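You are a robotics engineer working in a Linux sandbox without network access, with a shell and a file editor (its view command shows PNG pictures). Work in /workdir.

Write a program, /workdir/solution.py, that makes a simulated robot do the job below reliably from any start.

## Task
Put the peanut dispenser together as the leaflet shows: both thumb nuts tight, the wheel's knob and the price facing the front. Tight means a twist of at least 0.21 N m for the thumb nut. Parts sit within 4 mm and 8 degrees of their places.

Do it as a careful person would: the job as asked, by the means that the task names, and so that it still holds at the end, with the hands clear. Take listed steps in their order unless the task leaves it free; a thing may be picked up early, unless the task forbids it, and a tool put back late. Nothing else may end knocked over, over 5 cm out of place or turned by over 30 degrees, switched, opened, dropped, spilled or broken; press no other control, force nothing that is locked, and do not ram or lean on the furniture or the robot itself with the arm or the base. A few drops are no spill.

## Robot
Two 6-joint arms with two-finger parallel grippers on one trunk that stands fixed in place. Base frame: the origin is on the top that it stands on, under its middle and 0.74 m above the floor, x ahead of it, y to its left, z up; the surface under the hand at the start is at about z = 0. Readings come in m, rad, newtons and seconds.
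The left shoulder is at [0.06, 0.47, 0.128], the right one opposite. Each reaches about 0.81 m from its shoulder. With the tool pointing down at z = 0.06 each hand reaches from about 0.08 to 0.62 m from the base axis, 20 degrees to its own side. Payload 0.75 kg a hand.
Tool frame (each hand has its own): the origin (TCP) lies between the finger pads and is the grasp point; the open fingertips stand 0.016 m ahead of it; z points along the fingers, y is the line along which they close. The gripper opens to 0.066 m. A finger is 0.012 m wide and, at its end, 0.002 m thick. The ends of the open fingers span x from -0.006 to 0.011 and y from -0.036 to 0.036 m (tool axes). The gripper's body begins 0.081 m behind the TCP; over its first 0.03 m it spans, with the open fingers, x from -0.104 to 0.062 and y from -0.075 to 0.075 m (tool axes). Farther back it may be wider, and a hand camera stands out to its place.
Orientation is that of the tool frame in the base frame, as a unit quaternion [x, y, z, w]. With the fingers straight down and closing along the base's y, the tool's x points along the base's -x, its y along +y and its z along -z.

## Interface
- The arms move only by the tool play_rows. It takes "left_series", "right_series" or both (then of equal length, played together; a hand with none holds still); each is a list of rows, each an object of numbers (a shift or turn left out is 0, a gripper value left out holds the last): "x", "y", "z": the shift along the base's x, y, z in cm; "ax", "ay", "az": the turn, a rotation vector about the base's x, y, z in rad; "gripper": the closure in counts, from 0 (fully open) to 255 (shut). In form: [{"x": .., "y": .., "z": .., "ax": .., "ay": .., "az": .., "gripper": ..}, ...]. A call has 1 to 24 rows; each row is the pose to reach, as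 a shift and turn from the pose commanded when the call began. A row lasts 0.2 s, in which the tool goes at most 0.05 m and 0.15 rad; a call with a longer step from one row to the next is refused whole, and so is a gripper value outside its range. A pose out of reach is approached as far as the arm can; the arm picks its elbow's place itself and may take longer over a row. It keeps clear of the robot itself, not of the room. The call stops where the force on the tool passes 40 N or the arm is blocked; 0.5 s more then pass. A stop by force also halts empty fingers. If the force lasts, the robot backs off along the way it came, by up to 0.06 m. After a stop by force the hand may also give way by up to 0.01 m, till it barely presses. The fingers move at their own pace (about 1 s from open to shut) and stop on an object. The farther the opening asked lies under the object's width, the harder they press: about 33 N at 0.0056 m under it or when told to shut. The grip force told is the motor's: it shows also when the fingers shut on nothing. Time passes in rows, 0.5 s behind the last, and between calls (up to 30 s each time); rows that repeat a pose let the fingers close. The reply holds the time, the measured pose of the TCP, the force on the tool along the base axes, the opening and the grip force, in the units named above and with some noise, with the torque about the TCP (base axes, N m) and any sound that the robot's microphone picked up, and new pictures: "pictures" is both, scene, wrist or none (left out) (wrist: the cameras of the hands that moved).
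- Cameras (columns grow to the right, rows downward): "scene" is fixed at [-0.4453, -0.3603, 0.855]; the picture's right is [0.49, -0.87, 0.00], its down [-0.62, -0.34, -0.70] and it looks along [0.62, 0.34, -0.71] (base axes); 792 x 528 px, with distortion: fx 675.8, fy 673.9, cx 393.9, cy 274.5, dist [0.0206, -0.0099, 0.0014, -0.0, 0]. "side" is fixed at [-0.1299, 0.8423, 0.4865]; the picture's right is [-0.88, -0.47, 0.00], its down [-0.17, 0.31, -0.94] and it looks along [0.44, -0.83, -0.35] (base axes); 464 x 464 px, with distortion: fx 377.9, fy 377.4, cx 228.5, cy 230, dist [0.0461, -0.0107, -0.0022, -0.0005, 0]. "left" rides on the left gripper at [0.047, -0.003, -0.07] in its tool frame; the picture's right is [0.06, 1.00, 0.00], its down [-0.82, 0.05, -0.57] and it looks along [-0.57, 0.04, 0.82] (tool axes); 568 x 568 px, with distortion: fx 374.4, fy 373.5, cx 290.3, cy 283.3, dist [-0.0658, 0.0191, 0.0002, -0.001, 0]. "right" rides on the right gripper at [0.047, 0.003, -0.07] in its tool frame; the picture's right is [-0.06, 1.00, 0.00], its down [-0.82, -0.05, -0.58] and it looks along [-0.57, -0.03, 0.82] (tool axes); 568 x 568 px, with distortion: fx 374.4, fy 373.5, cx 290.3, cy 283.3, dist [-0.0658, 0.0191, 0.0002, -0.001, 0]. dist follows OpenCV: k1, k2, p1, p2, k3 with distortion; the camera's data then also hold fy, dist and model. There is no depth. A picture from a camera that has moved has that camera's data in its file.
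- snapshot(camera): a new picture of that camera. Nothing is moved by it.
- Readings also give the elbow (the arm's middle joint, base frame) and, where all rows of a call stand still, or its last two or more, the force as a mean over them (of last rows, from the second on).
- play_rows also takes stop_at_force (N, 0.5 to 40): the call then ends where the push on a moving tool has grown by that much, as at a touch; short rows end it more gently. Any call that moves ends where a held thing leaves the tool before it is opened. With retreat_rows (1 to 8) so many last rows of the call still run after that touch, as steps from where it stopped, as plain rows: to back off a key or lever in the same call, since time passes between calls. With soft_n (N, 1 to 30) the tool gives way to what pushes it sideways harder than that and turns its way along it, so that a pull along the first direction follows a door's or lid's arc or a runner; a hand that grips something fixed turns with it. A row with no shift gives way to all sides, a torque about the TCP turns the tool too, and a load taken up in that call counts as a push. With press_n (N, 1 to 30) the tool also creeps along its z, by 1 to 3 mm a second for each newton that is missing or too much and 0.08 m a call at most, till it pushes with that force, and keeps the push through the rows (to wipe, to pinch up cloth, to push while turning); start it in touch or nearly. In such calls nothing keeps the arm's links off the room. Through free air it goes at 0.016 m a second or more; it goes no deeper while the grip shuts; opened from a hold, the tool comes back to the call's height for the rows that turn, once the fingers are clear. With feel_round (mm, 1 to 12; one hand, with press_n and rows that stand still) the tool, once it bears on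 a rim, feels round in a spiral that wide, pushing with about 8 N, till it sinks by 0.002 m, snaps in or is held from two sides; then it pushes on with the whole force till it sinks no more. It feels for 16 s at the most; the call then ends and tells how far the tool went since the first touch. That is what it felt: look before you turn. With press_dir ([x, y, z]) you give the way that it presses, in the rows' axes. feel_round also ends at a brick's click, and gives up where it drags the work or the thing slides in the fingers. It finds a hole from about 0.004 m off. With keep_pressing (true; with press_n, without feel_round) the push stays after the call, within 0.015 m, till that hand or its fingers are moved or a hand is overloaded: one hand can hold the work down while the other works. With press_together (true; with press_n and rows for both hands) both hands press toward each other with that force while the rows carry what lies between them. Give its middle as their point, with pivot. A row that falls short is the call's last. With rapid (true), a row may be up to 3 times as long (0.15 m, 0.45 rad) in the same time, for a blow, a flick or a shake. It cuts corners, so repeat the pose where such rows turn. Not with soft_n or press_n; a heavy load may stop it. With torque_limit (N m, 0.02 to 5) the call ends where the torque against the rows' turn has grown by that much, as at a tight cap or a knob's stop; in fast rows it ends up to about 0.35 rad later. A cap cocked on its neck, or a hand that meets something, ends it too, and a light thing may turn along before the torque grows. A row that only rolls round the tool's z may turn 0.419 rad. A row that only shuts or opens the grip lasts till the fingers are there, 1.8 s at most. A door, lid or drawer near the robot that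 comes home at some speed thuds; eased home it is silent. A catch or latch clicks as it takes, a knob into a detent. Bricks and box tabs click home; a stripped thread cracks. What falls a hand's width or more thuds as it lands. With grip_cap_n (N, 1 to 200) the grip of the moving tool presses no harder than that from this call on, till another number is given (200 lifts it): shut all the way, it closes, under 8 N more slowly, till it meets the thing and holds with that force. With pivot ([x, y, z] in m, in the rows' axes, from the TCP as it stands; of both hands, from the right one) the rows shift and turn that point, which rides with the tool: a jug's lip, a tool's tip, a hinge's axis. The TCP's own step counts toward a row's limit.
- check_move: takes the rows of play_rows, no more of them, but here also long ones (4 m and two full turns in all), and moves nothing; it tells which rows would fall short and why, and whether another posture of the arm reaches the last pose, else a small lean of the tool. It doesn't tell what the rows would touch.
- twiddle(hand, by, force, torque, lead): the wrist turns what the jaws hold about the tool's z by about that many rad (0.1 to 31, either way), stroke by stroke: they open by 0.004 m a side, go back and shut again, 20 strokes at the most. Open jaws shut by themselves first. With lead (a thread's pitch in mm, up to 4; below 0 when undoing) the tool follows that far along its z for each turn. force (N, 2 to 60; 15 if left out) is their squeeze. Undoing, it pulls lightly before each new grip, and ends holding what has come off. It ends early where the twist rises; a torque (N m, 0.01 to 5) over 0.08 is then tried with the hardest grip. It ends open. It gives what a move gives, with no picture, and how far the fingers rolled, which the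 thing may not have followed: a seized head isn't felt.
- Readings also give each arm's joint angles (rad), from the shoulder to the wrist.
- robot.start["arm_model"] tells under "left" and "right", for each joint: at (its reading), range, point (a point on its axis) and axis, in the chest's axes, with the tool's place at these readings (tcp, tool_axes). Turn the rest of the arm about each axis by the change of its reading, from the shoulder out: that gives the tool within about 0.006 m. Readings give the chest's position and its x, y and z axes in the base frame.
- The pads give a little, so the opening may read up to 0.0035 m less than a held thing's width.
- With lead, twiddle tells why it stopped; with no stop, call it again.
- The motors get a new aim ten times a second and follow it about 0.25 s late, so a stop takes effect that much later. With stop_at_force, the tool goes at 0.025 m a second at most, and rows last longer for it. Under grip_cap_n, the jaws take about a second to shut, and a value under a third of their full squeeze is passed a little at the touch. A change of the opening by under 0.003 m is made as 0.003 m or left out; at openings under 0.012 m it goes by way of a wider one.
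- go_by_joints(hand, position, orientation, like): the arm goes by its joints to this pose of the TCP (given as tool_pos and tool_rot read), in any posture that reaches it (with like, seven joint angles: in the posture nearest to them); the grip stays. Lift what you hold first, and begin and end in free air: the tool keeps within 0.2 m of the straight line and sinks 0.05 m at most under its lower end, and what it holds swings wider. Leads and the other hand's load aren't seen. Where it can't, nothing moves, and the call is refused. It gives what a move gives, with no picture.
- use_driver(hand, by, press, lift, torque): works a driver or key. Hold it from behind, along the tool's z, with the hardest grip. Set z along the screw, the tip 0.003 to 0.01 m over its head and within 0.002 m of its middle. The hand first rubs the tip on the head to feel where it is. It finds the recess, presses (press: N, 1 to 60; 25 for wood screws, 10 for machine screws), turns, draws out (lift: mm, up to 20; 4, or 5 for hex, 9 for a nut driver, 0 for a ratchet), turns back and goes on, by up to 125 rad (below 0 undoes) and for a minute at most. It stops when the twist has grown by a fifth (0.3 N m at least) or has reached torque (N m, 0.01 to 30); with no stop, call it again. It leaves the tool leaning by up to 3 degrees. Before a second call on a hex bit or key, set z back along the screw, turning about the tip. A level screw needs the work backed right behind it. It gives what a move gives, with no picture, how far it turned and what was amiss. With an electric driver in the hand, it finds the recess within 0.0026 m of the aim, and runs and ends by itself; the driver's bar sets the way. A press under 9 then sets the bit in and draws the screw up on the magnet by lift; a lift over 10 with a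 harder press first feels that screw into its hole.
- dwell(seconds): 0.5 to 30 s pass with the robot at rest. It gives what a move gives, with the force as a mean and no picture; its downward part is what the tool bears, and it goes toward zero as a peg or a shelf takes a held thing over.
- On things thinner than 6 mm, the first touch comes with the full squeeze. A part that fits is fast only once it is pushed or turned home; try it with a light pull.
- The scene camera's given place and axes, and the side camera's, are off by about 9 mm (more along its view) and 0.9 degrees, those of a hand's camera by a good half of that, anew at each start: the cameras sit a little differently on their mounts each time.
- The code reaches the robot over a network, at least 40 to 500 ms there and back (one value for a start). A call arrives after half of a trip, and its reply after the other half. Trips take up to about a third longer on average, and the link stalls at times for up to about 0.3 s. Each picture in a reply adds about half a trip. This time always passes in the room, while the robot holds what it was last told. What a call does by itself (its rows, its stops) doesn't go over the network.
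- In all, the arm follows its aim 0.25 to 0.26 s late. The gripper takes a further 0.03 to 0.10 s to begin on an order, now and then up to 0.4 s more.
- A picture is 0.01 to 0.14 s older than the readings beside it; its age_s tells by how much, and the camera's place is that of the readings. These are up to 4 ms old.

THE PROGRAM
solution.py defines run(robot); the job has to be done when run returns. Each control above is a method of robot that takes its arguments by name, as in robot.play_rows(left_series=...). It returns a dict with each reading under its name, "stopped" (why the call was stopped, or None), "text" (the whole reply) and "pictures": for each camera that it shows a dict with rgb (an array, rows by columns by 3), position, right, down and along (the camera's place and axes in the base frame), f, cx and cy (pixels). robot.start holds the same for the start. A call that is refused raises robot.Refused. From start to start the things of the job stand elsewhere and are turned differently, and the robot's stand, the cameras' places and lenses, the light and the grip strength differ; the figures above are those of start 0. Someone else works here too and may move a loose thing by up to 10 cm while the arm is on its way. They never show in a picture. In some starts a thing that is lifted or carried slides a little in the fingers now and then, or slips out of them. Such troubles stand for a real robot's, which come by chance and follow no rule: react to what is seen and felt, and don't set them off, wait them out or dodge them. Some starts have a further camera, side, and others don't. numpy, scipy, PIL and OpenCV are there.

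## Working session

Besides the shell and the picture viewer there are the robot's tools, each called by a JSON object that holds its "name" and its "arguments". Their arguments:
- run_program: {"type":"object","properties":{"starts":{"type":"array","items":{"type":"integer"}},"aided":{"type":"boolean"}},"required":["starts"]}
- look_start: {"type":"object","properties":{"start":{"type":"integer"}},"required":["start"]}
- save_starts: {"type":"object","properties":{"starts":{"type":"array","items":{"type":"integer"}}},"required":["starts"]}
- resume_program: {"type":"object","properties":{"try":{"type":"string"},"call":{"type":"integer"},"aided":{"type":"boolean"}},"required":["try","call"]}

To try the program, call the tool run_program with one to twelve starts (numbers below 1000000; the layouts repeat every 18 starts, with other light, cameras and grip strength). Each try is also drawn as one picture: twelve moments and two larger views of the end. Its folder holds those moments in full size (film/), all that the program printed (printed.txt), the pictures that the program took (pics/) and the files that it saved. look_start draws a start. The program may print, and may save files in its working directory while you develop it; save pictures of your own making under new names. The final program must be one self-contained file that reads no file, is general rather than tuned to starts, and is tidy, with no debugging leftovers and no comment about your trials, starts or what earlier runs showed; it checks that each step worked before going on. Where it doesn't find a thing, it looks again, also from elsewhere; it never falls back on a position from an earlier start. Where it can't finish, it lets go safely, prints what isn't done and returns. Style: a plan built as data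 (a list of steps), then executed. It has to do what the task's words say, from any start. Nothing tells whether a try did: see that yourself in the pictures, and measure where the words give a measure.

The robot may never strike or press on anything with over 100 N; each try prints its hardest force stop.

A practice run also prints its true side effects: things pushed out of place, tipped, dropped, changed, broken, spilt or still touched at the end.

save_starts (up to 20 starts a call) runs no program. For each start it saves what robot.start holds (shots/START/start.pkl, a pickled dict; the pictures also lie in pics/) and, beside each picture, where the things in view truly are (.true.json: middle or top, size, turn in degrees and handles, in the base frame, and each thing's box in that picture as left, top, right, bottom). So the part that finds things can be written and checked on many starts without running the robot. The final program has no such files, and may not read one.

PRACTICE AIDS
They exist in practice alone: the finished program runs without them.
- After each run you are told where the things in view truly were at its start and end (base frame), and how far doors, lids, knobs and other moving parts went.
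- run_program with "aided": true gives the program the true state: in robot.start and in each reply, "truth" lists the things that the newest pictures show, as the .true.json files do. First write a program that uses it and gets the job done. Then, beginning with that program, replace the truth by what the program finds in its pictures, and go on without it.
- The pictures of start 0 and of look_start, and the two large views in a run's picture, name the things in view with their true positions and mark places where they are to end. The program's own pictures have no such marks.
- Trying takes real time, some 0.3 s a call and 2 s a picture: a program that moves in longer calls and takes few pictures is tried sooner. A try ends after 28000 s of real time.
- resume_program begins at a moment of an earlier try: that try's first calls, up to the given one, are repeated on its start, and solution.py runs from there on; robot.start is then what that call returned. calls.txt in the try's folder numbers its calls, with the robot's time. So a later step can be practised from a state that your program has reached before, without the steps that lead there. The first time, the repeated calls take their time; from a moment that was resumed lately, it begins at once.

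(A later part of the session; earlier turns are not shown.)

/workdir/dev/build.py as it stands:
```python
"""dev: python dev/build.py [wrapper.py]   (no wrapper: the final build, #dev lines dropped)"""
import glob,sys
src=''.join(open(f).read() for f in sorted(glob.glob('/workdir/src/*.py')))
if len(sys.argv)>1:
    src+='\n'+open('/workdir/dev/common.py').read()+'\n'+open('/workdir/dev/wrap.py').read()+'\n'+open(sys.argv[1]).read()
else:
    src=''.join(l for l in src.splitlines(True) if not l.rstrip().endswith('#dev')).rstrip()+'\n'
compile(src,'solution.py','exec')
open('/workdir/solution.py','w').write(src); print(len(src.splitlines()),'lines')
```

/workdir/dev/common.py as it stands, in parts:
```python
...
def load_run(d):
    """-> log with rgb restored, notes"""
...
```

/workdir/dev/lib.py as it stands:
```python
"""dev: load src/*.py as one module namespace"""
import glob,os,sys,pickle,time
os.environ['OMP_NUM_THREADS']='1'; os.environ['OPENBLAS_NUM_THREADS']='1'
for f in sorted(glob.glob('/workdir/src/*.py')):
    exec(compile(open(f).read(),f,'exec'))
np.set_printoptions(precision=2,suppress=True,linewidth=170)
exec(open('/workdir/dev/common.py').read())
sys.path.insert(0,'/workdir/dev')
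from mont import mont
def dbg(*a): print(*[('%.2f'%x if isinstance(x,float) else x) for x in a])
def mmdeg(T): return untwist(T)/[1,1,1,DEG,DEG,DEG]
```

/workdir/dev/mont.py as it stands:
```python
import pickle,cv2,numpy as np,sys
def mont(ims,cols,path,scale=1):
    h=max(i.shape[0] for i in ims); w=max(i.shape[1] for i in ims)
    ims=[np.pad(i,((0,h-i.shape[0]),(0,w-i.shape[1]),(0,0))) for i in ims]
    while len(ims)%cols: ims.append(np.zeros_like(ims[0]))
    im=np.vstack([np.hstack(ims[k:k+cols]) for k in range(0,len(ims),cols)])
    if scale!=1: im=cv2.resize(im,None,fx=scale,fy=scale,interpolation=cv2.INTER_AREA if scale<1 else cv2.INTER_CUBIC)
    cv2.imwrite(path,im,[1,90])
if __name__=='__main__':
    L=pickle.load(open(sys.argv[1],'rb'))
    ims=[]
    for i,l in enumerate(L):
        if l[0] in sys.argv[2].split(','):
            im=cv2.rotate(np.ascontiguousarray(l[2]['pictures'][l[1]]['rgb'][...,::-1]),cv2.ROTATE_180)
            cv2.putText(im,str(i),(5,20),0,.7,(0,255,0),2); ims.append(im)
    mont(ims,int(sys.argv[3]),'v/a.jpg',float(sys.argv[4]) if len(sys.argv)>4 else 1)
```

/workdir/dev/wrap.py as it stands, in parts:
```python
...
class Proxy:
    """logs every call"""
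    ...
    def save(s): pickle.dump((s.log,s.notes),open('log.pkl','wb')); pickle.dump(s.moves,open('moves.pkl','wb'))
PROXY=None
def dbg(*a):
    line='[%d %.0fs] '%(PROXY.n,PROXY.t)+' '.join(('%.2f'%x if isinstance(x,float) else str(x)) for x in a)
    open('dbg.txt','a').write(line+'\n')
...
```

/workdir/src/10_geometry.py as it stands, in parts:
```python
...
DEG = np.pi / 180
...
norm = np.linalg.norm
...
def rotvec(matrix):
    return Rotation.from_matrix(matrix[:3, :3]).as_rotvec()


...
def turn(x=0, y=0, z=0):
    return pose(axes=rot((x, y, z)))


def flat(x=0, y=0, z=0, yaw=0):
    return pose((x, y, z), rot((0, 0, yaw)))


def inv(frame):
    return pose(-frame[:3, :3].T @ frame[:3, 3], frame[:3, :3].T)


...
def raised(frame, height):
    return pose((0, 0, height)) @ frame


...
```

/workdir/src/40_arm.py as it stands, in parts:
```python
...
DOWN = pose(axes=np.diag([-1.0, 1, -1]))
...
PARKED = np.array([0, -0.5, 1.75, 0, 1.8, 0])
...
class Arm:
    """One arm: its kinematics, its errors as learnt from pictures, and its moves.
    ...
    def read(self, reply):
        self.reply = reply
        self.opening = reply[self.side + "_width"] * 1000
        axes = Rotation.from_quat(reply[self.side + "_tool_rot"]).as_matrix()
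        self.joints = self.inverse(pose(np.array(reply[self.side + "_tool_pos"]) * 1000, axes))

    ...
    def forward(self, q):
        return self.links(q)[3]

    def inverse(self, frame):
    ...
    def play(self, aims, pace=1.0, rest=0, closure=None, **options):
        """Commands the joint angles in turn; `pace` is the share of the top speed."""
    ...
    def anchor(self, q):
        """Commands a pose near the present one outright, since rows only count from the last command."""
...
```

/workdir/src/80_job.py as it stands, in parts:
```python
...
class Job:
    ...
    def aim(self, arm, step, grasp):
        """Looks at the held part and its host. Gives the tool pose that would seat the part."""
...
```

```bash
cd /workdir && cat dev/t11.py; python - <<'E'
import pickle,numpy as np
np.set_printoptions(precision=1,suppress=True,linewidth=170)
M=pickle.load(open('/workdir/runs/012_start8/moves.pkl','rb'))
prev=None
for n,side,before,aim0,batch,after,load,F in M:
    if 76<=n<=103 or 130<=n<=140: print(n,'daim',(batch[-1]-aim0)*1000,'moved',(after-before)*1000,'lag',(batch[-1]-after)*1000)
print(after)
E
```

```text
exec(open('/workdir/dev/lib.py').read())
np.set_printoptions(precision=1,suppress=True,linewidth=200,formatter={'float':lambda x:'%6.1f'%x})
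d=sys.argv[1]; a,b=int(sys.argv[2]),int(sys.argv[3])
log,notes=pickle.load(open(d+'/log.pkl','rb')); M=pickle.load(open(d+'/moves.pkl','rb')); byc={n:rep for n,_,_,rep in log}
prev=None
for n,side,before,aim0,batch,after,load,F in M:
    j=np.array(byc[n][side+'_joint angles'])[[0,1,3,4,5,6]]*((-1,1,1,-1,1,-1) if side=='left' else (1,1,1,1,1,1))
    if a<=n<=b and prev is not None: print(n,'daim',(batch[-1]-aim0)*1e3,'dq',(j-prev)*1e3,'aim-q',(batch[-1]-j)*1e3,'inv-q',(after-j)*1e3)
    prev=j
76 daim [  0.    0.   10.5   0.  -18.6   0. ] moved [  0.1   1.   14.2   1.6 -20.9   0.6] lag [ -0.3 -25.6   1.1  -0.5  -8.5  -1.5]
77 daim [ -5.1  -4.8 -24.4   0.    0.    0. ] moved [-6.5 -0.3 -4.6  1.7 -3.6 -7.1] lag [  1.1 -30.1 -18.6  -2.3  -4.8   5.6]
78 daim [ 7.8 -7.1 26.3  0.   0.   1.2] moved [ 2.9 -1.8  7.1 -0.6 -5.1  3.4] lag [  6.  -35.4   0.5  -1.7   0.3   3.4]
79 daim [  2.8  -2.7 -25.7   0.   19.2   0. ] moved [  4.2   0.5 -13.8  -0.6  21.5  -0.9] lag [  4.6 -38.6 -11.3  -1.1  -2.    4.3]
80 daim [-4.4  0.  -1.6  0.   0.   0. ] moved [ 0.9 -1.3  0.3 -2.   0.4  0.2] lag [ -0.8 -37.3 -13.2   0.9  -2.4   4.2]
81 daim [-1.2  0.  -2.2  0.   0.   4.1] moved [-0.1  0.3 -9.2 -1.   4.6  6.9] lag [ -1.9 -37.7  -6.2   1.9  -6.9   1.4]
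82 daim [ -1.2  -3.2  25.8   0.  -19.1   0. ] moved [ -0.2  -3.9  19.3   1.8 -21.2  -2.5] lag [ -3.  -36.9   0.2   0.1  -4.8   3.9]
83 daim [-1.5  0.   2.1  0.   0.   0. ] moved [-3.5 -0.4  0.7  0.3 -0.5 -0.7] lag [ -1.  -36.5   1.6  -0.2  -4.4   4.6]
84 daim [6.9 0.  1.7 0.  0.  0. ] moved [ 1.5 -1.4  9.3 -1.9 -3.8  4. ] lag [  4.4 -35.   -6.    1.7  -0.6   0.6]
85 daim [ 1.2  0.  -7.2  0.   0.   0. ] moved [ 2.1 -2.1 -0.4  1.2 -1.3  0.2] lag [  3.4 -32.9 -12.7   0.5   0.7   0.3]
86 daim [ -6.1  23.5 -12.5   0.    9.7   0. ] moved [-3.8 -1.9 -6.2  4.7  9.2 -3.1] lag [  1.1  -7.5 -19.   -4.2   1.2   3.5]
87 daim [ 4.   6.6 -4.6  0.   0.   0. ] moved [ 1.3  5.3 -7.5 -2.7  3.6  0.7] lag [  3.8  -6.2 -16.2  -1.5  -2.4   2.8]
88 daim [0.  6.3 0.  0.  0.  0. ] moved [ 0.5  5.7  1.  -0.9 -4.7  1.2] lag [  3.3  -5.6 -17.2  -0.5   2.4   1.6]
89 daim [0.  5.7 0.  0.  0.  0. ] moved [ 1.2  0.9 -1.8 -1.6 -1.6  1.8] lag [  2.1  -0.8 -15.4   1.    4.   -0.2]
90 daim [0.  3.9 0.  0.  0.  0. ] moved [ 0.4  3.  -0.4  1.1 -0.   1.4] lag [  1.7   0.2 -15.   -0.1   4.   -1.6]
91 daim [ 0. -0.  0.  0.  0.  0.] moved [ 0.3  1.6 -2.6 -0.7  3.1  1.8] lag [  1.4  -1.4 -12.3   0.6   0.9  -3.5]
92 daim [0.  4.6 0.  0.  0.  0. ] moved [-0.6  3.6 -6.3  2.2  3.3 -1.6] lag [ 2.  -0.5 -6.  -1.6 -2.4 -1.9]
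93 daim [0.  6.6 0.  0.  0.  0. ] moved [ 0.7 -0.3  0.9 -1.3 -3.1 -1.6] lag [ 1.4  6.5 -7.  -0.3  0.7 -0.3]
94 daim [ -2.  -60.1  13.3   0.    0.    0. ] moved [  0.1 -19.4  15.    0.8  -4.   -1.6] lag [ -0.7 -34.2  -8.6  -1.1   4.7   1.4]
95 daim [ -2.    0.  -16.    0.    8.4   0. ] moved [-1.4 -5.4  0.3  1.5  1.3  0.7] lag [ -1.4 -28.9 -24.9  -2.6  11.9   0.6]
96 daim [ 0.  27.8  0.   0.   0.   0. ] moved [ 0.6  4.  -9.1 -3.2  8.2 -1.6] lag [ -1.9  -5.  -15.7   0.5   3.6   2.2]
97 daim [0.  4.7 0.  0.  0.  0. ] moved [-0.8  8.1  0.5  1.3  0.4  0.4] lag [ -1.1  -8.4 -16.2  -0.7   3.3   1.8]
99 daim [0.  6.3 0.  0.  0.  0. ] moved [ 0.1  8.6 -7.3 -0.7  6.9  0.2] lag [ -1.2 -10.7  -9.   -0.   -3.6   1.6]
100 daim [0.  8.6 0.  0.  0.  0. ] moved [-0.1  3.5 -0.5  0.1 -3.1 -2.7] lag [-1.2 -5.6 -8.5 -0.1 -0.5  4.3]
101 daim [0.  3.5 0.  0.  0.  0. ] moved [-1.   1.7 -2.9  0.8 -0.7 -1.3] lag [-0.2 -3.7 -5.5 -1.   0.2  5.7]
102 daim [0.  4.7 0.  0.  0.  0. ] moved [ 0.5  2.5 -2.6 -1.4 -2.5 -0.3] lag [-0.7 -1.6 -2.9  0.4  2.8  6. ]
103 daim [0.  5.5 0.  0.  0.  0. ] moved [-0.1  0.4 -1.4  1.   3.8  6.5] lag [-0.6  3.5 -1.6 -0.6 -1.  -0.5]
130 daim [ 2.5  0.  -6.8  0.   0.   8.1] moved [ 0.5 -3.  -4.1 -0.1  0.9  3.2] lag [  1.3 -38.9 -10.2  -1.9  -5.6   5.6]
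131 daim [ 1.2 36.5 -3.4  0.   0.   0. ] moved [-0.2 10.2 -4.1 -3.6 -2.8  2.7] lag [  2.7 -12.6  -9.5   1.8  -2.8   2.8]
132 daim [ 2.   0.  15.5  0.   0.   0. ] moved [  3.   -1.7  16.2  -1.6 -12.4   5.9] lag [  1.7 -10.9 -10.3   3.4   9.7  -3. ]
133 daim [ -4.4 -39.8  -5.1   0.    0.    0. ] moved [ -0.2 -20.    4.2   1.7  -0.7  -1.2] lag [ -2.6 -30.7 -19.5   1.7  10.3  -1.8]
134 daim [-1.2 32.  -5.7  0.   0.   0. ] moved [-1.2  6.8 -2.7  1.7  4.7 -3.2] lag [ -2.6  -5.5 -22.6   0.    5.6   1.5]
135 daim [ 0.   6.8 -7.2  0.   0.   0. ] moved [-0.8  4.5 -3.1 -0.6  0.4 -0.5] lag [ -1.8  -3.3 -26.6   0.6   5.2   2. ]
136 daim [ 4.5  0.  -4.4  0.   0.   0. ] moved [  1.9   6.7 -13.5  -1.    2.6   4.8] lag [  0.7 -10.  -17.5   1.6   2.6  -2.8]
137 daim [ 0.  13.1  0.   0.   0.   0. ] moved [-0.4  6.7 -1.1  0.6 -1.2 -0.4] lag [  1.1  -3.7 -16.4   1.    3.8  -2.4]
138 daim [0.  6.7 0.  0.  0.  0. ] moved [-0.2  0.8 -1.1  0.   0.3 -0.2] lag [  1.3   2.3 -15.3   1.    3.5  -2.2]
139 daim [0.  3.8 0.  0.  0.  0. ] moved [ 0.1  2.3 -3.9  0.   1.6 -0. ] lag [  1.2   3.7 -11.5   0.9   1.9  -2.2]
140 daim [0.  5.3 0.  0.  0.  0. ] moved [-0.2  4.2 -7.3  0.1  3.1 -0.4] lag [ 1.4  4.8 -4.2  0.8 -1.2 -1.8]
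[-1.1  0.8  1.  -0.   1.3 -2.7]
```

```bash
cd /workdir && cat dev/w_exp.py; python dev/t11.py runs/012_start8 84 103 | cut -c1-150; sed -n 60,75p runs/012_start8/calls.txt | cut -c1-200
```

```text
def run(robot):
    global PROXY
    robot=PROXY=Proxy(robot)
    np.set_printoptions(formatter={'float':lambda x:'%5.1f'%x},linewidth=200)
    try:
        arms={s:Arm(robot,s) for s in('left','right')}
        for a in arms.values(): a.play([np.r_[a.joints[0], PARKED[1:]], PARKED], 0.8); a.anchor(PARKED)
        a=arms['right']; G=flat(290,-80,190,0)@DOWN@turn(y=-10*DEG)
        a.play([a.inverse(raised(G,60)),a.inverse(G)],0.8,rest=2)
        def J(): return np.array(a.reply['right_joint angles'])[[0,1,3,4,5,6]]
        def step(tag,d,rows=1):
            j=J(); p=np.array(a.reply['right_tool_pos']); q=a.aim.copy()
            a.play([q+d*s for s in np.linspace(0,1,rows+1)[1:]],rest=1)
            dbg(tag,'daim',d*1e3,'dq',(J()-j)*1e3,'aim-q',(a.aim-J())*1e3,'dpos',(np.array(a.reply['right_tool_pos'])-p)*1e3)
        U=np.eye(6)*1e-3
        for d in (-30,30,-30,30): step('sh',U[1]*d)
        for d in (-30,30,-30,30): step('sh slow',U[1]*d,8)
        for d in (4,4,4,4,4): step('sh',U[1]*d)
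        for d in [1.5]*10+[-1.5]*10: step('waist',U[0]*d)
        for d in [2]*10+[-2]*12: step('elbow',U[2]*d)
        for d in [2]*9: step('roll',U[3]*d)
        for d in [2]*9: step('pitch',U[4]*d)
    except Exception as e:
        import traceback; dbg(traceback.format_exc()); print('FAILED',repr(e))
    finally: robot.save()
84 daim [   6.9    0.0    1.7    0.0    0.0    0.0] dq [   0.0   -2.0    9.0    0.0   -3.0    1.0] aim-q [   6.0  -34.7   -5.3    1.4    0.1    0.0] i
85 daim [   1.2    0.0   -7.2    0.0    0.0    0.0] dq [   4.0   -1.0    0.0    0.0   -2.0   -1.0] aim-q [   3.2  -33.7  -12.5    1.4    2.1    1.0] i
86 daim [  -6.1   23.5  -12.5    0.0    9.7    0.0] dq [  -5.0    0.0   -9.0    5.0   12.0   -2.0] aim-q [   2.1  -10.2  -16.0   -3.6   -0.1    3.0] i
87 daim [   4.0    6.6   -4.6    0.0    0.0    0.0] dq [   1.0    3.0   -5.0   -4.0    2.0    2.0] aim-q [   5.0   -6.6  -15.6    0.4   -2.1    1.0] i
88 daim [   0.0    6.3    0.0    0.0    0.0    0.0] dq [   2.0    7.0    0.0    0.0   -4.0    0.0] aim-q [   3.0   -7.3  -15.6    0.4    1.9    1.0] i
89 daim [   0.0    5.7    0.0    0.0    0.0    0.0] dq [   0.0    0.0    0.0    0.0   -3.0    1.0] aim-q [   3.0   -1.6  -15.6    0.4    4.9    0.0] i
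90 daim [   0.0    3.9    0.0    0.0    0.0    0.0] dq [   0.0    2.0    0.0   -1.0    0.0    2.0] aim-q [   3.0    0.4  -15.6    1.4    4.9   -2.0] i
91 daim [   0.0   -0.0    0.0    0.0    0.0    0.0] dq [   2.0    2.0   -2.0    0.0    2.0    2.0] aim-q [   1.0   -1.7  -13.6    1.4    2.9   -4.0] i
92 daim [   0.0    4.6    0.0    0.0    0.0    0.0] dq [   0.0    3.0   -5.0    1.0    1.0    0.0] aim-q [   1.0   -0.1   -8.6    0.4    1.9   -4.0] i
93 daim [   0.0    6.6    0.0    0.0    0.0    0.0] dq [   0.0    0.0   -2.0    0.0    2.0   -4.0] aim-q [   1.0    6.4   -6.6    0.4   -0.1    0.0] i
94 daim [  -2.0  -60.1   13.3    0.0    0.0    0.0] dq [   0.0  -19.0   16.0    0.0   -7.0    0.0] aim-q [  -1.0  -34.6   -9.3    0.4    6.9    0.0] i
95 daim [  -2.0    0.0  -16.0    0.0    8.4    0.0] dq [   0.0   -5.0    0.0    0.0    2.0    0.0] aim-q [  -3.0  -29.6  -25.3    0.4   13.3    0.0] i
96 daim [   0.0   27.8    0.0    0.0    0.0    0.0] dq [  -2.0    3.0   -9.0    0.0    9.0   -1.0] aim-q [  -1.0   -4.8  -16.3    0.4    4.3    1.0] i
97 daim [   0.0    4.7    0.0    0.0    0.0    0.0] dq [   0.0    9.0   -2.0    0.0    1.0    0.0] aim-q [  -1.0   -9.1  -14.3    0.4    3.3    1.0] i
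99 daim [   0.0    6.3    0.0    0.0    0.0    0.0] dq [   0.0    9.0   -5.0    0.0    6.0    0.0] aim-q [  -1.0  -11.7   -9.3    0.4   -2.7    1.0] i
100 daim [   0.0    8.6    0.0    0.0    0.0    0.0] dq [   0.0    5.0   -4.0    0.0   -2.0   -2.0] aim-q [  -1.0   -8.1   -5.3    0.4   -0.7    3.0] 
101 daim [   0.0    3.5    0.0    0.0    0.0    0.0] dq [  -2.0    0.0    0.0    0.0   -2.0    0.0] aim-q [   1.0   -4.6   -5.3    0.4    1.3    3.0] 
102 daim [   0.0    4.7    0.0    0.0    0.0    0.0] dq [   0.0    2.0   -1.0   -1.0   -3.0   -2.0] aim-q [   1.0   -1.9   -4.3    1.4    4.3    5.0] 
103 daim [   0.0    5.5    0.0    0.0    0.0    0.0] dq [   2.0    1.0   -4.0    0.0    5.0    5.0] aim-q [  -1.0    2.6   -0.3    1.4   -0.7    0.0] 
60 139.8 s play_rows
61 141.1 s play_rows
62 142.3 s play_rows
63 143.6 s play_rows
64 145.2 s play_rows
65 146.4 s play_rows
66 147.9 s play_rows
67 153.2 s play_rows
68 157.1 s play_rows
69 157.2 s snapshot
70 158.6 s play_rows
71 159.8 s play_rows
72 161.1 s play_rows
73 162.3 s play_rows
74 163.6 s play_rows
75 163.7 s snapshot
```

```bash
cd /workdir && cat > dev/w_exp.py <<'E'
def run(robot):
    global PROXY
    robot=PROXY=Proxy(robot)
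    np.set_printoptions(formatter={'float':lambda x:'%5.1f'%x},linewidth=200)
    try:
        arms={s:Arm(robot,s) for s in('left','right')}
        for a in arms.values(): a.play([np.r_[a.joints[0], PARKED[1:]], PARKED], 0.8); a.anchor(PARKED)
        a=arms['left']; G=flat(290,-30,160,np.pi/2)@DOWN
        Q=a.inverse(G); a.play([a.inverse(raised(G,60)),Q],0.8,rest=2)
        out=(G[:3,3]-a.shoulder)*(1,1,0); out/=norm(out); B=np.array([out,np.cross([0,0,1],out),[0,0,1]])
        def P(): return B@np.array(a.reply['left_tool_pos'])*1e3
        def J(): return np.array(a.reply['left_joint angles'])[[0,1,3,4,5,6]]*(-1,1,1,-1,1,-1)
        def step(tag,d,rows=1):
            j=J(); p=P(); q=a.aim.copy()
            a.play([q+d*s for s in np.linspace(0,1,rows+1)[1:]],rest=1)
            dbg(tag,'daim',d*1e3,'aim-q',(a.aim-J())*1e3,'d(rad,tan,z)',P()-p)
        U=np.eye(6)*1e-3
        for k in range(3): step('null',U[0]*0)
        step('sh up',U[1]*-60,4)
        for k in range(3): step('null',U[0]*0)
        for k in range(7): step('el-',U[2]*-4)
        for k in range(3): step('null',U[0]*0)
        for k in range(11): step('sh+',U[1]*4)
        for k in range(10): step('el+',U[2]*4)
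        for k in range(3): step('sh+',U[1]*4)
        for k in range(10): step('sh-',U[1]*-4)
        for k in range(2): step('null',U[0]*0)
    except Exception as e:
        import traceback; dbg(traceback.format_exc()); print('FAILED',repr(e))
    finally: robot.save()
E
python dev/build.py dev/w_exp.py
```

```text
1499 lines
```

{"name": "run_program", "arguments": {"starts": [8]}}

```text
start 8: the program ran to its end; ended at 71 s after 58 calls; force stops 0; side effects: none; picture: runs/015_start8/film.png
truly, at the start (base frame, m): catch dish middle [0.117, 0.192, 0.009], turned 79.0 degrees; measuring cup middle [0.358, 0.137, 0.02], turned 169.0 degrees; dispenser bridge middle [0.218, 0.198, 0.022], turned -90.0 degrees; price plate middle [0.288, 0.198, 0.03], turned -90.0 degrees; dispenser spout middle [0.42, -0.029, 0.021], turned 127.0 degrees; wheel housing middle [0.141, -0.224, 0.025], turned 49.0 degrees; paddle wheel middle [0.283, -0.18, 0.017], turned -85.0 degrees; clear hopper middle [0.394, -0.258, 0.054], turned -98.0 degrees; hopper lid middle [0.271, -0.412, 0.017], turned -158.0 degrees; thumb nut middle [0.109, 0.001, 0.008], turned -108.0 degrees; thumb nut middle [0.166, -0.122, 0.008], turned -165.0 degrees; dispenser foot middle [0.28, -0.03, 0.054], turned -90.0 degrees; drying board middle [0.241, 0.198, 0.009], turned -90.0 degrees; peanut case middle [0.555, -0.36, 0.065], turned -95.0 degrees; dispenser leaflet middle [0.579, 0.24, 0.133], turned -91.0 degrees
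truly, at the end (base frame, m): catch dish middle [0.117, 0.192, 0.009], turned 79.0 degrees; measuring cup middle [0.358, 0.137, 0.02], turned 169.0 degrees; dispenser bridge middle [0.218, 0.198, 0.022], turned -90.0 degrees; price plate middle [0.288, 0.198, 0.03], turned -90.0 degrees; dispenser spout middle [0.42, -0.029, 0.021], turned 127.0 degrees; wheel housing middle [0.141, -0.224, 0.025], turned 49.0 degrees; paddle wheel middle [0.283, -0.18, 0.017], turned -85.0 degrees; clear hopper middle [0.394, -0.258, 0.054], turned -98.0 degrees; hopper lid middle [0.271, -0.412, 0.017], turned -158.0 degrees; thumb nut middle [0.109, 0.001, 0.008], turned -108.0 degrees; thumb nut middle [0.166, -0.122, 0.008], turned -165.0 degrees; dispenser foot middle [0.28, -0.03, 0.054], turned -90.0 degrees; drying board middle [0.241, 0.198, 0.009], turned -90.0 degrees; peanut case middle [0.555, -0.36, 0.065], turned -95.0 degrees; dispenser leaflet middle [0.579, 0.24, 0.133], turned -91.0 degrees
```

```bash
cd /workdir && sed -e 's/^\[[0-9]* [0-9]*s\] //; s/daim \[[^]]*\]//' runs/015_start8/dbg.txt | tr -s ' '
```

```text
anchor [ -1.6 -4.3 -1.8 2.3 -1.5 -3.0] time_s: 5.5
anchor [ 3.9 -2.1 3.0 -4.3 -2.5 -1.2] time_s: 9.8
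null aim-q [ 5.7 -3.4 -31.2 0.0 13.2 -3.1] d(rad,tan,z) [ 0.0 0.0 -0.1]
null aim-q [ 5.7 -3.4 -33.2 0.0 13.2 -3.1] d(rad,tan,z) [ -0.0 0.1 -0.1]
null aim-q [ 5.7 -3.4 -33.2 0.0 13.2 -3.1] d(rad,tan,z) [ 0.0 0.0 -0.2]
sh up aim-q [ 3.7 -38.4 -8.2 0.0 -0.8 -0.1] d(rad,tan,z) [ 0.1 0.9 19.9]
null aim-q [ 3.7 -38.4 -7.2 0.0 -0.8 -0.1] d(rad,tan,z) [ 0.0 0.0 0.5]
null aim-q [ 3.7 -38.4 -7.2 0.0 -0.8 -0.1] d(rad,tan,z) [ -0.0 0.2 0.3]
null aim-q [ 3.7 -37.4 -7.2 0.0 1.2 -0.1] d(rad,tan,z) [ 0.0 -0.1 0.8]
el- aim-q [ 3.7 -31.4 -14.2 0.0 8.2 -0.1] d(rad,tan,z) [ 1.1 0.2 2.1]
el- aim-q [ 3.7 -31.4 -8.2 0.0 -0.8 -0.1] d(rad,tan,z) [ -0.3 0.0 3.7]
el- aim-q [ 3.7 -31.4 8.8 0.0 -5.8 -0.1] d(rad,tan,z) [ 1.1 -0.2 5.5]
el- aim-q [ 3.7 -31.4 11.8 0.0 -12.8 -0.1] d(rad,tan,z) [ -0.2 0.2 2.0]
el- aim-q [ 1.7 -31.4 16.8 0.0 -14.8 -1.1] d(rad,tan,z) [ 0.7 0.6 2.6]
el- aim-q [ 1.7 -31.4 12.8 0.0 -10.8 -1.1] d(rad,tan,z) [ 0.6 0.1 -0.1]
el- aim-q [ 1.7 -31.4 12.8 0.0 -14.8 -1.1] d(rad,tan,z) [ -0.5 0.2 0.9]
null aim-q [ 1.7 -31.4 12.8 0.0 -14.8 -1.1] d(rad,tan,z) [ 0.1 0.0 0.2]
null aim-q [ 1.7 -31.4 12.8 0.0 -14.8 -1.1] d(rad,tan,z) [ 0.0 0.0 0.1]
null aim-q [ 1.7 -31.4 12.8 0.0 -14.8 -1.1] d(rad,tan,z) [ 0.0 0.1 0.1]
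sh+ aim-q [ 1.7 -27.4 5.8 0.0 -5.8 -1.1] d(rad,tan,z) [ 0.9 0.0 -2.0]
sh+ aim-q [ 1.7 -22.4 -14.2 0.0 8.2 -1.1] d(rad,tan,z) [ 0.3 -0.0 -5.0]
sh+ aim-q [ 1.7 -21.4 10.8 0.0 -14.8 -1.1] d(rad,tan,z) [ -1.5 -0.2 5.5]
sh+ aim-q [ 1.7 -15.4 -0.2 0.0 -1.8 -1.1] d(rad,tan,z) [ 1.1 0.3 -2.7]
sh+ aim-q [ 1.7 -13.4 -0.2 0.0 -0.8 -1.1] d(rad,tan,z) [ 0.4 0.1 -0.2]
sh+ aim-q [ 1.7 -7.4 -21.2 0.0 13.2 -1.1] d(rad,tan,z) [ 0.5 -0.2 -5.6]
sh+ aim-q [ 1.7 -16.4 -0.2 2.0 -3.8 -1.1] d(rad,tan,z) [ -0.4 -0.1 -0.6]
sh+ aim-q [ 1.7 -12.4 -5.2 2.0 3.2 -1.1] d(rad,tan,z) [ 0.8 0.1 -1.0]
sh+ aim-q [ 0.7 -6.4 -26.2 2.0 13.2 -1.1] d(rad,tan,z) [ -0.8 -0.3 -5.8]
sh+ aim-q [ 0.7 -2.4 -28.2 2.0 13.2 -1.1] d(rad,tan,z) [ 0.0 0.0 -0.5]
sh+ aim-q [ 0.7 1.6 -29.2 2.0 19.2 -1.1] d(rad,tan,z) [ 0.7 0.2 -0.5]
el+ aim-q [ 0.7 -15.4 0.8 0.0 -3.8 -1.1] d(rad,tan,z) [ -0.4 0.3 -2.3]
el+ aim-q [ 0.7 -15.4 -14.2 0.0 5.2 -1.1] d(rad,tan,z) [ -1.2 0.1 -5.4]
el+ aim-q [ 0.7 -15.4 -10.2 0.0 3.2 -1.1] d(rad,tan,z) [ -0.0 -0.1 0.3]
el+ aim-q [ 0.7 -15.4 -5.2 0.0 1.2 -1.1] d(rad,tan,z) [ -0.4 0.1 0.1]
el+ aim-q [ 0.7 -14.4 -23.2 0.0 13.2 -1.1] d(rad,tan,z) [ -0.3 -0.1 -5.6]
el+ aim-q [ 0.7 -14.4 -21.2 3.0 12.2 -1.1] d(rad,tan,z) [ -0.6 0.1 -0.6]
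el+ aim-q [ 0.7 -15.4 -7.2 3.0 -0.8 -1.1] d(rad,tan,z) [ -1.0 -0.2 2.5]
el+ aim-q [ 0.7 -14.4 -20.2 3.0 13.2 -1.1] d(rad,tan,z) [ 0.2 0.4 -4.6]
el+ aim-q [ 0.7 -14.4 -14.2 3.0 6.2 -1.1] d(rad,tan,z) [ -0.8 0.0 0.7]
el+ aim-q [ 0.7 -15.4 -10.2 3.0 5.2 -3.1] d(rad,tan,z) [ -0.3 0.0 0.0]
sh+ aim-q [ 0.7 -10.4 -10.2 3.0 8.2 -3.1] d(rad,tan,z) [ 0.8 -0.0 -0.2]
sh+ aim-q [ 0.7 -16.4 1.8 0.0 -7.8 -3.1] d(rad,tan,z) [ -1.5 0.5 -1.9]
sh+ aim-q [ 0.7 -10.4 -26.2 0.0 13.2 -3.1] d(rad,tan,z) [ 0.2 0.0 -7.1]
sh- aim-q [ 0.7 -16.4 -22.2 0.0 6.2 -3.1] d(rad,tan,z) [ -0.7 0.2 0.7]
sh- aim-q [ 0.7 -20.4 4.8 0.0 -10.8 -3.1] d(rad,tan,z) [ 0.5 -0.1 7.5]
sh- aim-q [ 0.7 -24.4 -9.2 0.0 3.2 -3.1] d(rad,tan,z) [ 0.8 -0.0 -3.7]
sh- aim-q [ 0.7 -28.4 -3.2 0.0 -3.8 -3.1] d(rad,tan,z) [ -0.7 -0.1 1.4]
sh- aim-q [ 0.7 -32.4 13.8 0.0 -15.8 -3.1] d(rad,tan,z) [ -0.0 0.1 4.7]
sh- aim-q [ 0.7 -34.4 4.8 0.0 -5.8 -3.1] d(rad,tan,z) [ 0.9 -0.1 -2.0]
sh- aim-q [ 0.7 -38.4 4.8 0.0 -7.8 -3.1] d(rad,tan,z) [ -0.3 0.0 0.2]
sh- aim-q [ 0.7 -42.4 3.8 2.0 -5.8 -3.1] d(rad,tan,z) [ 0.1 -0.4 0.3]
sh- aim-q [ 0.7 -31.4 -12.2 2.0 6.2 -3.1] d(rad,tan,z) [ -0.4 -0.0 3.4]
sh- aim-q [ 0.7 -35.4 -7.2 2.0 -1.8 -3.1] d(rad,tan,z) [ -0.9 0.1 1.6]
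null aim-q [ 0.7 -35.4 -7.2 2.0 -1.8 -3.1] d(rad,tan,z) [ 0.0 0.0 0.4]
null aim-q [ 0.7 -35.4 -7.2 2.0 -1.8 -3.1] d(rad,tan,z) [ 0.0 0.0 0.4]
```

```bash
cd /workdir && cat > dev/t13.py <<'E'
exec(open('/workdir/dev/lib.py').read())
np.set_printoptions(precision=1,suppress=True,linewidth=200,formatter={'float':lambda x:'%6.1f'%x})
d=sys.argv[1]; a,b=int(sys.argv[2]),int(sys.argv[3])
log,notes=load_run(d); M=pickle.load(open(d+'/moves.pkl','rb')); byc={n:rep for n,_,_,rep in log}
class R: pass
robot=R(); robot.start=log[0][3]; A={s:Arm(robot,s) for s in('left','right')}
t=0
for n,side,before,aim0,batch,after,load,F in M:
    rep=byc[n]; arm=A[side]
    j=np.array(rep[side+'_joint angles'])[[0,1,3,4,5,6]]*((-1,1,1,-1,1,-1) if side=='left' else (1,1,1,1,1,1))
    T=arm.forward(after); W=np.r_[rep[side+'_contact_force'],rep[side+'_ft_torque']]
    Jm=np.array([np.r_[(arm.forward(after+u*1e-4)-T)[:3,3]/1000,rotvec(arm.forward(after+u*1e-4)@inv(T))]/1e-4 for u in np.eye(6)])
    if a<=n<=b: print(n,'%.2f'%(rep['time_s']-t),'daim',((batch[-1]-aim0)*1e3)[[1,2,4]],'aim-q',((batch[-1]-j)*1e3)[[0,1,2,4]],'tau*10',(-Jm@W*10)[[0,1,2,4]])
    t=rep['time_s']
E
python dev/t13.py runs/015_start8 7 45
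```

```text
7 1.10 daim [   0.0    0.0    0.0] aim-q [   5.7   -3.4  -33.2   13.2] tau*10 [   1.5   15.8   23.3   18.6]
8 1.00 daim [   0.0    0.0    0.0] aim-q [   5.7   -3.4  -33.2   13.2] tau*10 [  -2.1   15.7   21.8   16.5]
9 1.60 daim [ -60.0    0.0    0.0] aim-q [   3.7  -38.4   -8.2   -0.8] tau*10 [  -3.9  -27.0  -16.8   -2.3]
10 1.10 daim [   0.0    0.0    0.0] aim-q [   3.7  -38.4   -7.2   -0.8] tau*10 [   4.5  -22.4  -13.2   -1.0]
11 1.00 daim [   0.0    0.0    0.0] aim-q [   3.7  -38.4   -7.2   -0.8] tau*10 [  -3.9  -22.6  -10.9    2.3]
12 1.00 daim [   0.0    0.0    0.0] aim-q [   3.7  -37.4   -7.2    1.2] tau*10 [   5.0   13.6   38.9   41.3]
13 1.10 daim [   0.0   -4.0    0.0] aim-q [   3.7  -31.4  -14.2    8.2] tau*10 [  -1.3   20.6   47.1   46.9]
14 1.00 daim [   0.0   -4.0    0.0] aim-q [   3.7  -31.4   -8.2   -0.8] tau*10 [   2.9  -25.7  -25.1  -14.7]
15 1.10 daim [   0.0   -4.0    0.0] aim-q [   3.7  -31.4    8.8   -5.8] tau*10 [   2.3    7.2   11.0   10.0]
16 1.10 daim [   0.0   -4.0    0.0] aim-q [   3.7  -31.4   11.8  -12.8] tau*10 [  -1.9  -27.7  -33.3  -25.1]
17 1.00 daim [   0.0   -4.0    0.0] aim-q [   1.7  -31.4   16.8  -14.8] tau*10 [   1.4   -6.5   -5.1   -2.6]
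18 1.00 daim [   0.0   -4.0    0.0] aim-q [   1.7  -31.4   12.8  -10.8] tau*10 [  -0.1    6.5   11.5   11.2]
19 1.10 daim [   0.0   -4.0    0.0] aim-q [   1.7  -31.4   12.8  -14.8] tau*10 [   0.3   -9.3  -11.0   -8.9]
20 1.00 daim [   0.0    0.0    0.0] aim-q [   1.7  -31.4   12.8  -14.8] tau*10 [   2.8   -6.6   -8.4   -7.1]
21 1.00 daim [   0.0    0.0    0.0] aim-q [   1.7  -31.4   12.8  -14.8] tau*10 [   2.4   -5.1   -7.0   -6.3]
22 1.10 daim [   0.0    0.0    0.0] aim-q [   1.7  -31.4   12.8  -14.8] tau*10 [  -4.3   -7.4   -6.7   -4.1]
23 1.00 daim [   4.0    0.0    0.0] aim-q [   1.7  -27.4    5.8   -5.8] tau*10 [  -5.2  -19.4  -20.5  -13.6]
24 1.00 daim [   4.0    0.0    0.0] aim-q [   1.7  -22.4  -14.2    8.2] tau*10 [  -4.3   18.5   35.9   34.7]
25 1.00 daim [   4.0    0.0    0.0] aim-q [   1.7  -21.4   10.8  -14.8] tau*10 [   1.7  -24.6  -39.0  -35.5]
26 1.10 daim [   4.0    0.0    0.0] aim-q [   1.7  -15.4   -0.2   -1.8] tau*10 [   0.2   23.5   26.0   17.8]
27 1.00 daim [   4.0    0.0    0.0] aim-q [   1.7  -13.4   -0.2   -0.8] tau*10 [  -1.7   15.1    9.5    1.3]
28 1.00 daim [   4.0    0.0    0.0] aim-q [   1.7   -7.4  -21.2   13.2] tau*10 [  -4.6   11.1   10.2    5.8]
29 1.10 daim [   4.0    0.0    0.0] aim-q [   1.7  -16.4   -0.2   -3.8] tau*10 [   0.4  -25.7  -41.8  -38.1]
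30 1.00 daim [   4.0    0.0    0.0] aim-q [   1.7  -12.4   -5.2    3.2] tau*10 [  -0.3   20.1   22.8   15.8]
31 1.10 daim [   4.0    0.0    0.0] aim-q [   0.7   -6.4  -26.2   13.2] tau*10 [   2.7   16.7   25.2   21.1]
32 1.00 daim [   4.0    0.0    0.0] aim-q [   0.7   -2.4  -28.2   13.2] tau*10 [   4.9   11.4   12.0    7.6]
33 1.00 daim [   4.0    0.0    0.0] aim-q [   0.7    1.6  -29.2   19.2] tau*10 [   1.8   20.2   22.0   14.3]
34 1.10 daim [   0.0    4.0    0.0] aim-q [   0.7  -15.4    0.8   -3.8] tau*10 [  -0.7   -2.1  -10.4  -13.0]
35 1.00 daim [   0.0    4.0    0.0] aim-q [   0.7  -15.4  -14.2    5.2] tau*10 [   4.2  -21.8  -34.6  -30.3]
36 1.00 daim [   0.0    4.0    0.0] aim-q [   0.7  -15.4  -10.2    3.2] tau*10 [   2.6  -10.3  -17.3  -15.9]
37 1.00 daim [   0.0    4.0    0.0] aim-q [   0.7  -15.4   -5.2    1.2] tau*10 [   3.1    6.1    1.8   -2.8]
38 1.10 daim [   0.0    4.0    0.0] aim-q [   0.7  -14.4  -23.2   13.2] tau*10 [   0.1   19.6   34.3   30.5]
39 1.00 daim [   0.0    4.0    0.0] aim-q [   0.7  -14.4  -21.2   12.2] tau*10 [   4.2    3.6   10.1   10.9]
40 1.00 daim [   0.0    4.0    0.0] aim-q [   0.7  -15.4   -7.2   -0.8] tau*10 [  -3.7   -2.4   -7.9   -9.1]
41 1.10 daim [   0.0    4.0    0.0] aim-q [   0.7  -14.4  -20.2   13.2] tau*10 [   1.5   22.3   33.0   26.8]
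42 1.00 daim [   0.0    4.0    0.0] aim-q [   0.7  -14.4  -14.2    6.2] tau*10 [  -2.3   12.6   16.9   12.7]
43 1.00 daim [   0.0    4.0    0.0] aim-q [   0.7  -15.4  -10.2    5.2] tau*10 [   3.2   -7.6  -21.2  -21.9]
44 1.10 daim [   4.0    0.0    0.0] aim-q [   0.7  -10.4  -10.2    8.2] tau*10 [  -0.9   18.0   20.7   13.5]
45 1.00 daim [   4.0    0.0    0.0] aim-q [   0.7  -16.4    1.8   -7.8] tau*10 [   0.8  -11.3  -23.2  -22.7]
```

```bash
cd /workdir && cat > dev/w_exp.py <<'E'
def run(robot):
    global PROXY
    robot=PROXY=Proxy(robot)
    np.set_printoptions(formatter={'float':lambda x:'%5.1f'%x},linewidth=200)
    try:
        arms={s:Arm(robot,s) for s in('left','right')}
        for a in arms.values(): a.play([np.r_[a.joints[0], PARKED[1:]], PARKED], 0.8); a.anchor(PARKED)
        U=np.eye(6)*1e-3
        for side,a in arms.items():
          out=(np.array([290,-30,0])-a.shoulder)*(1,1,0); out/=norm(out); B=np.array([out,np.cross([0,0,1],out),[0,0,1]])
          def P(): return B@np.array(a.reply[side+'_tool_pos'])*1e3
          for r,tilt,roll in ((400,0,0),(470,0,0),(510,0,0),(550,0,0),(550,0,2.7),(550,-25,0),(590,-25,0)):
            G=flat(*(a.shoulder+out*r)[:2],185,np.arctan2(out[1],out[0]))@DOWN@turn(y=-tilt*DEG)@flat(yaw=roll)
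            Q=a.inverse(G); a.play([a.inverse(raised(G,30)),Q],0.8,rest=2)
            D=[];F=[]
            for k in range(7):
                p=P(); a.play([a.aim+U[1]*5],rest=1); D.append(P()-p); F.append(B[0]@a.reply[side+'_contact_force'])
            D=np.array(D)
            dbg(side,r,tilt,roll,'q',Q[[1,2,4]],'dz',D[:,2],'sd rad %.2f tan %.2f'%(D[:,0].std(),D[:,1].std()),'F %.1f'%np.std(F),((a.aim-a.joints)*1e3)[[1,2,4]])
          a.play([a.inverse(raised(G,100)),PARKED],0.8)
    except Exception as e:
        import traceback; dbg(traceback.format_exc()); print('FAILED',repr(e))
    finally: robot.save()
E
python dev/build.py dev/w_exp.py
```

```text
1492 lines
```

{"name": "run_program", "arguments": {"starts": [8,3]}}

```text
start 8: the program ran to its end; ended at 68 s after 46 calls; force stops 0; side effects: none; picture: runs/016_start8/film.png
truly, at the start (base frame, m): catch dish middle [0.117, 0.192, 0.009], turned 79.0 degrees; measuring cup middle [0.358, 0.137, 0.02], turned 169.0 degrees; dispenser bridge middle [0.218, 0.198, 0.022], turned -90.0 degrees; price plate middle [0.288, 0.198, 0.03], turned -90.0 degrees; dispenser spout middle [0.42, -0.029, 0.021], turned 127.0 degrees; wheel housing middle [0.141, -0.224, 0.025], turned 49.0 degrees; paddle wheel middle [0.283, -0.18, 0.017], turned -85.0 degrees; clear hopper middle [0.394, -0.258, 0.054], turned -98.0 degrees; hopper lid middle [0.271, -0.412, 0.017], turned -158.0 degrees; thumb nut middle [0.109, 0.001, 0.008], turned -108.0 degrees; thumb nut middle [0.166, -0.122, 0.008], turned -165.0 degrees; dispenser foot middle [0.28, -0.03, 0.054], turned -90.0 degrees; drying board middle [0.241, 0.198, 0.009], turned -90.0 degrees; peanut case middle [0.555, -0.36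, 0.065], turned -95.0 degrees; dispenser leaflet middle [0.579, 0.24, 0.133], turned -91.0 degrees
truly, at the end (base frame, m): catch dish middle [0.117, 0.192, 0.009], turned 79.0 degrees; measuring cup middle [0.358, 0.137, 0.02], turned 169.0 degrees; dispenser bridge middle [0.218, 0.198, 0.022], turned -90.0 degrees; price plate middle [0.288, 0.198, 0.03], turned -90.0 degrees; dispenser spout middle [0.42, -0.029, 0.021], turned 127.0 degrees; wheel housing middle [0.141, -0.224, 0.025], turned 49.0 degrees; paddle wheel middle [0.283, -0.18, 0.017], turned -85.0 degrees; clear hopper middle [0.394, -0.258, 0.054], turned -98.0 degrees; hopper lid middle [0.271, -0.412, 0.017], turned -158.0 degrees; thumb nut middle [0.109, 0.001, 0.008], turned -108.0 degrees; thumb nut middle [0.166, -0.122, 0.008], turned -165.0 degrees; dispenser foot middle [0.28, -0.03, 0.054], turned -90.0 degrees; drying board middle [0.241, 0.198, 0.009], turned -90.0 degrees; dispenser leaflet middle [0.579, 0.24, 0.133], turned -91.0 degrees; peanut case middle [0.555, -0.36, 0.065], turned -95.0 degrees
FAILED Stop('the left arm stopped: left hand out of reach, approached as far as the arm can: row 21 (row 21: joint 5 at its end (1 is at the shoulder); short by 0.002 m and 0.052 rad)')

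start 3: the program ran to its end; ended at 61 s after 46 calls; force stops 0; side effects: none; picture: runs/016_start3/film.png
truly, at the start (base frame, m): catch dish middle [0.088, 0.106, 0.009], turned -54.0 degrees; measuring cup middle [0.021, -0.231, 0.02], turned -41.0 degrees; dispenser bridge middle [0.27, 0.176, 0.022], turned -83.0 degrees; price plate middle [0.339, 0.185, 0.03], turned -83.0 degrees; dispenser spout middle [0.368, -0.265, 0.021], turned -107.0 degrees; wheel housing middle [0.48, -0.188, 0.025], turned -117.0 degrees; paddle wheel middle [0.266, -0.253, 0.017], turned 43.0 degrees; clear hopper middle [0.393, -0.417, 0.054], turned -89.0 degrees; hopper lid middle [0.228, -0.388, 0.017], turned -59.0 degrees; thumb nut middle [0.111, -0.007, 0.008], turned -45.0 degrees; thumb nut middle [0.113, -0.144, 0.008], turned 13.0 degrees; dispenser leaflet middle [0.528, 0.246, 0.133], turned -77.0 degrees; peanut case middle [0.555, -0.41, 0.065], turned -95.0 degrees; drying board middle [0.292, 0.179, 0.009], turned -83.0 degrees
truly, at the end (base frame, m): catch dish middle [0.088, 0.106, 0.009], turned -54.0 degrees; measuring cup middle [0.021, -0.231, 0.02], turned -41.0 degrees; dispenser bridge middle [0.27, 0.176, 0.022], turned -83.0 degrees; price plate middle [0.339, 0.185, 0.03], turned -83.0 degrees; dispenser spout middle [0.368, -0.265, 0.021], turned -107.0 degrees; wheel housing middle [0.48, -0.188, 0.025], turned -117.0 degrees; paddle wheel middle [0.266, -0.253, 0.017], turned 43.0 degrees; clear hopper middle [0.393, -0.417, 0.054], turned -89.0 degrees; hopper lid middle [0.228, -0.388, 0.017], turned -59.0 degrees; thumb nut middle [0.111, -0.007, 0.008], turned -45.0 degrees; thumb nut middle [0.113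, -0.144, 0.008], turned 13.0 degrees; dispenser foot middle [0.28, -0.08, 0.054], turned -90.0 degrees; drying board middle [0.292, 0.179, 0.009], turned -83.0 degrees; dispenser leaflet middle [0.528, 0.246, 0.133], turned -77.0 degrees; peanut case middle [0.555, -0.41, 0.065], turned -95.0 degrees
FAILED Stop('the left arm stopped: left hand out of reach, approached as far as the arm can: row 21 (row 21: joint 5 at its end (1 is at the shoulder); short by 0.002 m and 0.105 rad)')
```

```bash
cd /workdir && for d in runs/016*; do echo $d; sed -e 's/^\[[0-9]* [0-9]*s\] //' $d/dbg.txt | tr -s ' ' | tail -n +3; done
```

```text
runs/016_start3
left 400 0 0 q [ 0.1 1.5 1.5] dz [ -1.4 -3.3 -0.6 -2.9 -1.2 -1.8 -3.6] sd rad 0.30 tan 0.14 F 2.2 [ -5.7 -4.5 -1.4]
left 470 0 0 q [ 0.4 1.2 1.6] dz [ -2.8 -4.0 -2.2 -4.6 -0.3 -1.4 -4.9] sd rad 0.58 tan 0.26 F 4.3 [ -7.2 -12.2 1.1]
left 510 0 0 q [ 0.6 0.9 1.7] dz [ -3.9 -2.2 -0.1 -0.1 -2.8 -3.8 -3.1] sd rad 0.61 tan 0.35 F 7.2 [ -6.0 -14.6 3.4]
left 550 0 0 q [ 0.9 0.2 2.0] dz [ -3.5 -3.0 -15.4 6.9 0.9 -8.6 3.3] sd rad 0.93 tan 0.34 F 9.3 [ 50.9 -129.8 60.7]
left 550 0 2.70 q [ 0.9 0.2 2.0] dz [ -4.1 -1.1 -2.4 -5.9 -15.3 1.6 6.7] sd rad 0.66 tan 0.38 F 9.9 [ 28.0 -90.5 42.3]
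Traceback (most recent call last):
 File "solution.py", line 1483, in run
 Q=a.inverse(G); a.play([a.inverse(raised(G,30)),Q],0.8,rest=2)
 ~~~~~~^^^^^^^^^^^^^^^^^^^^^^^^^^^^^^^^^^^^^^^^
 File "solution.py", line 617, in play
 raise Stop(f"the {self.side} arm stopped: {self.reply['stopped'] or notes[0]}")
<run_path>.Stop: the left arm stopped: left hand out of reach, approached as far as the arm can: row 21 (row 21: joint 5 at its end (1 is at the shoulder); short by 0.002 m and 0.105 rad)

runs/016_start8
left 400 0 0 q [ 0.1 1.5 1.5] dz [ -4.1 -0.7 -1.9 -2.7 -3.3 -2.8 -0.4] sd rad 0.46 tan 0.17 F 1.9 [ -2.9 -4.2 1.5]
left 470 0 0 q [ 0.4 1.2 1.6] dz [ -2.4 -3.0 -4.2 -0.3 -3.0 -1.0 -4.2] sd rad 0.50 tan 0.11 F 3.7 [-10.7 -1.1 -3.7]
left 510 0 0 q [ 0.6 0.9 1.7] dz [ -4.9 0.1 -0.6 -0.6 -5.1 -0.3 -4.5] sd rad 0.99 tan 0.14 F 9.0 [ -1.6 -20.5 14.9]
left 550 0 0 q [ 0.9 0.2 2.0] dz [ -9.0 0.0 -15.8 11.3 -2.1 -1.0 -4.0] sd rad 0.51 tan 0.12 F 9.2 [ 31.3 -92.6 48.6]
left 550 0 2.70 q [ 0.9 0.2 2.0] dz [-15.0 9.5 -16.7 10.6 -4.0 -1.8 -14.1] sd rad 1.45 tan 0.18 F 9.2 [ 20.4 -116.6 60.5]
Traceback (most recent call last):
 File "solution.py", line 1483, in run
 Q=a.inverse(G); a.play([a.inverse(raised(G,30)),Q],0.8,rest=2)
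 ~~~~~~^^^^^^^^^^^^^^^^^^^^^^^^^^^^^^^^^^^^^^^^
 File "solution.py", line 617, in play
 raise Stop(f"the {self.side} arm stopped: {self.reply['stopped'] or notes[0]}")
<run_path>.Stop: the left arm stopped: left hand out of reach, approached as far as the arm can: row 21 (row 21: joint 5 at its end (1 is at the shoulder); short by 0.002 m and 0.052 rad)
```

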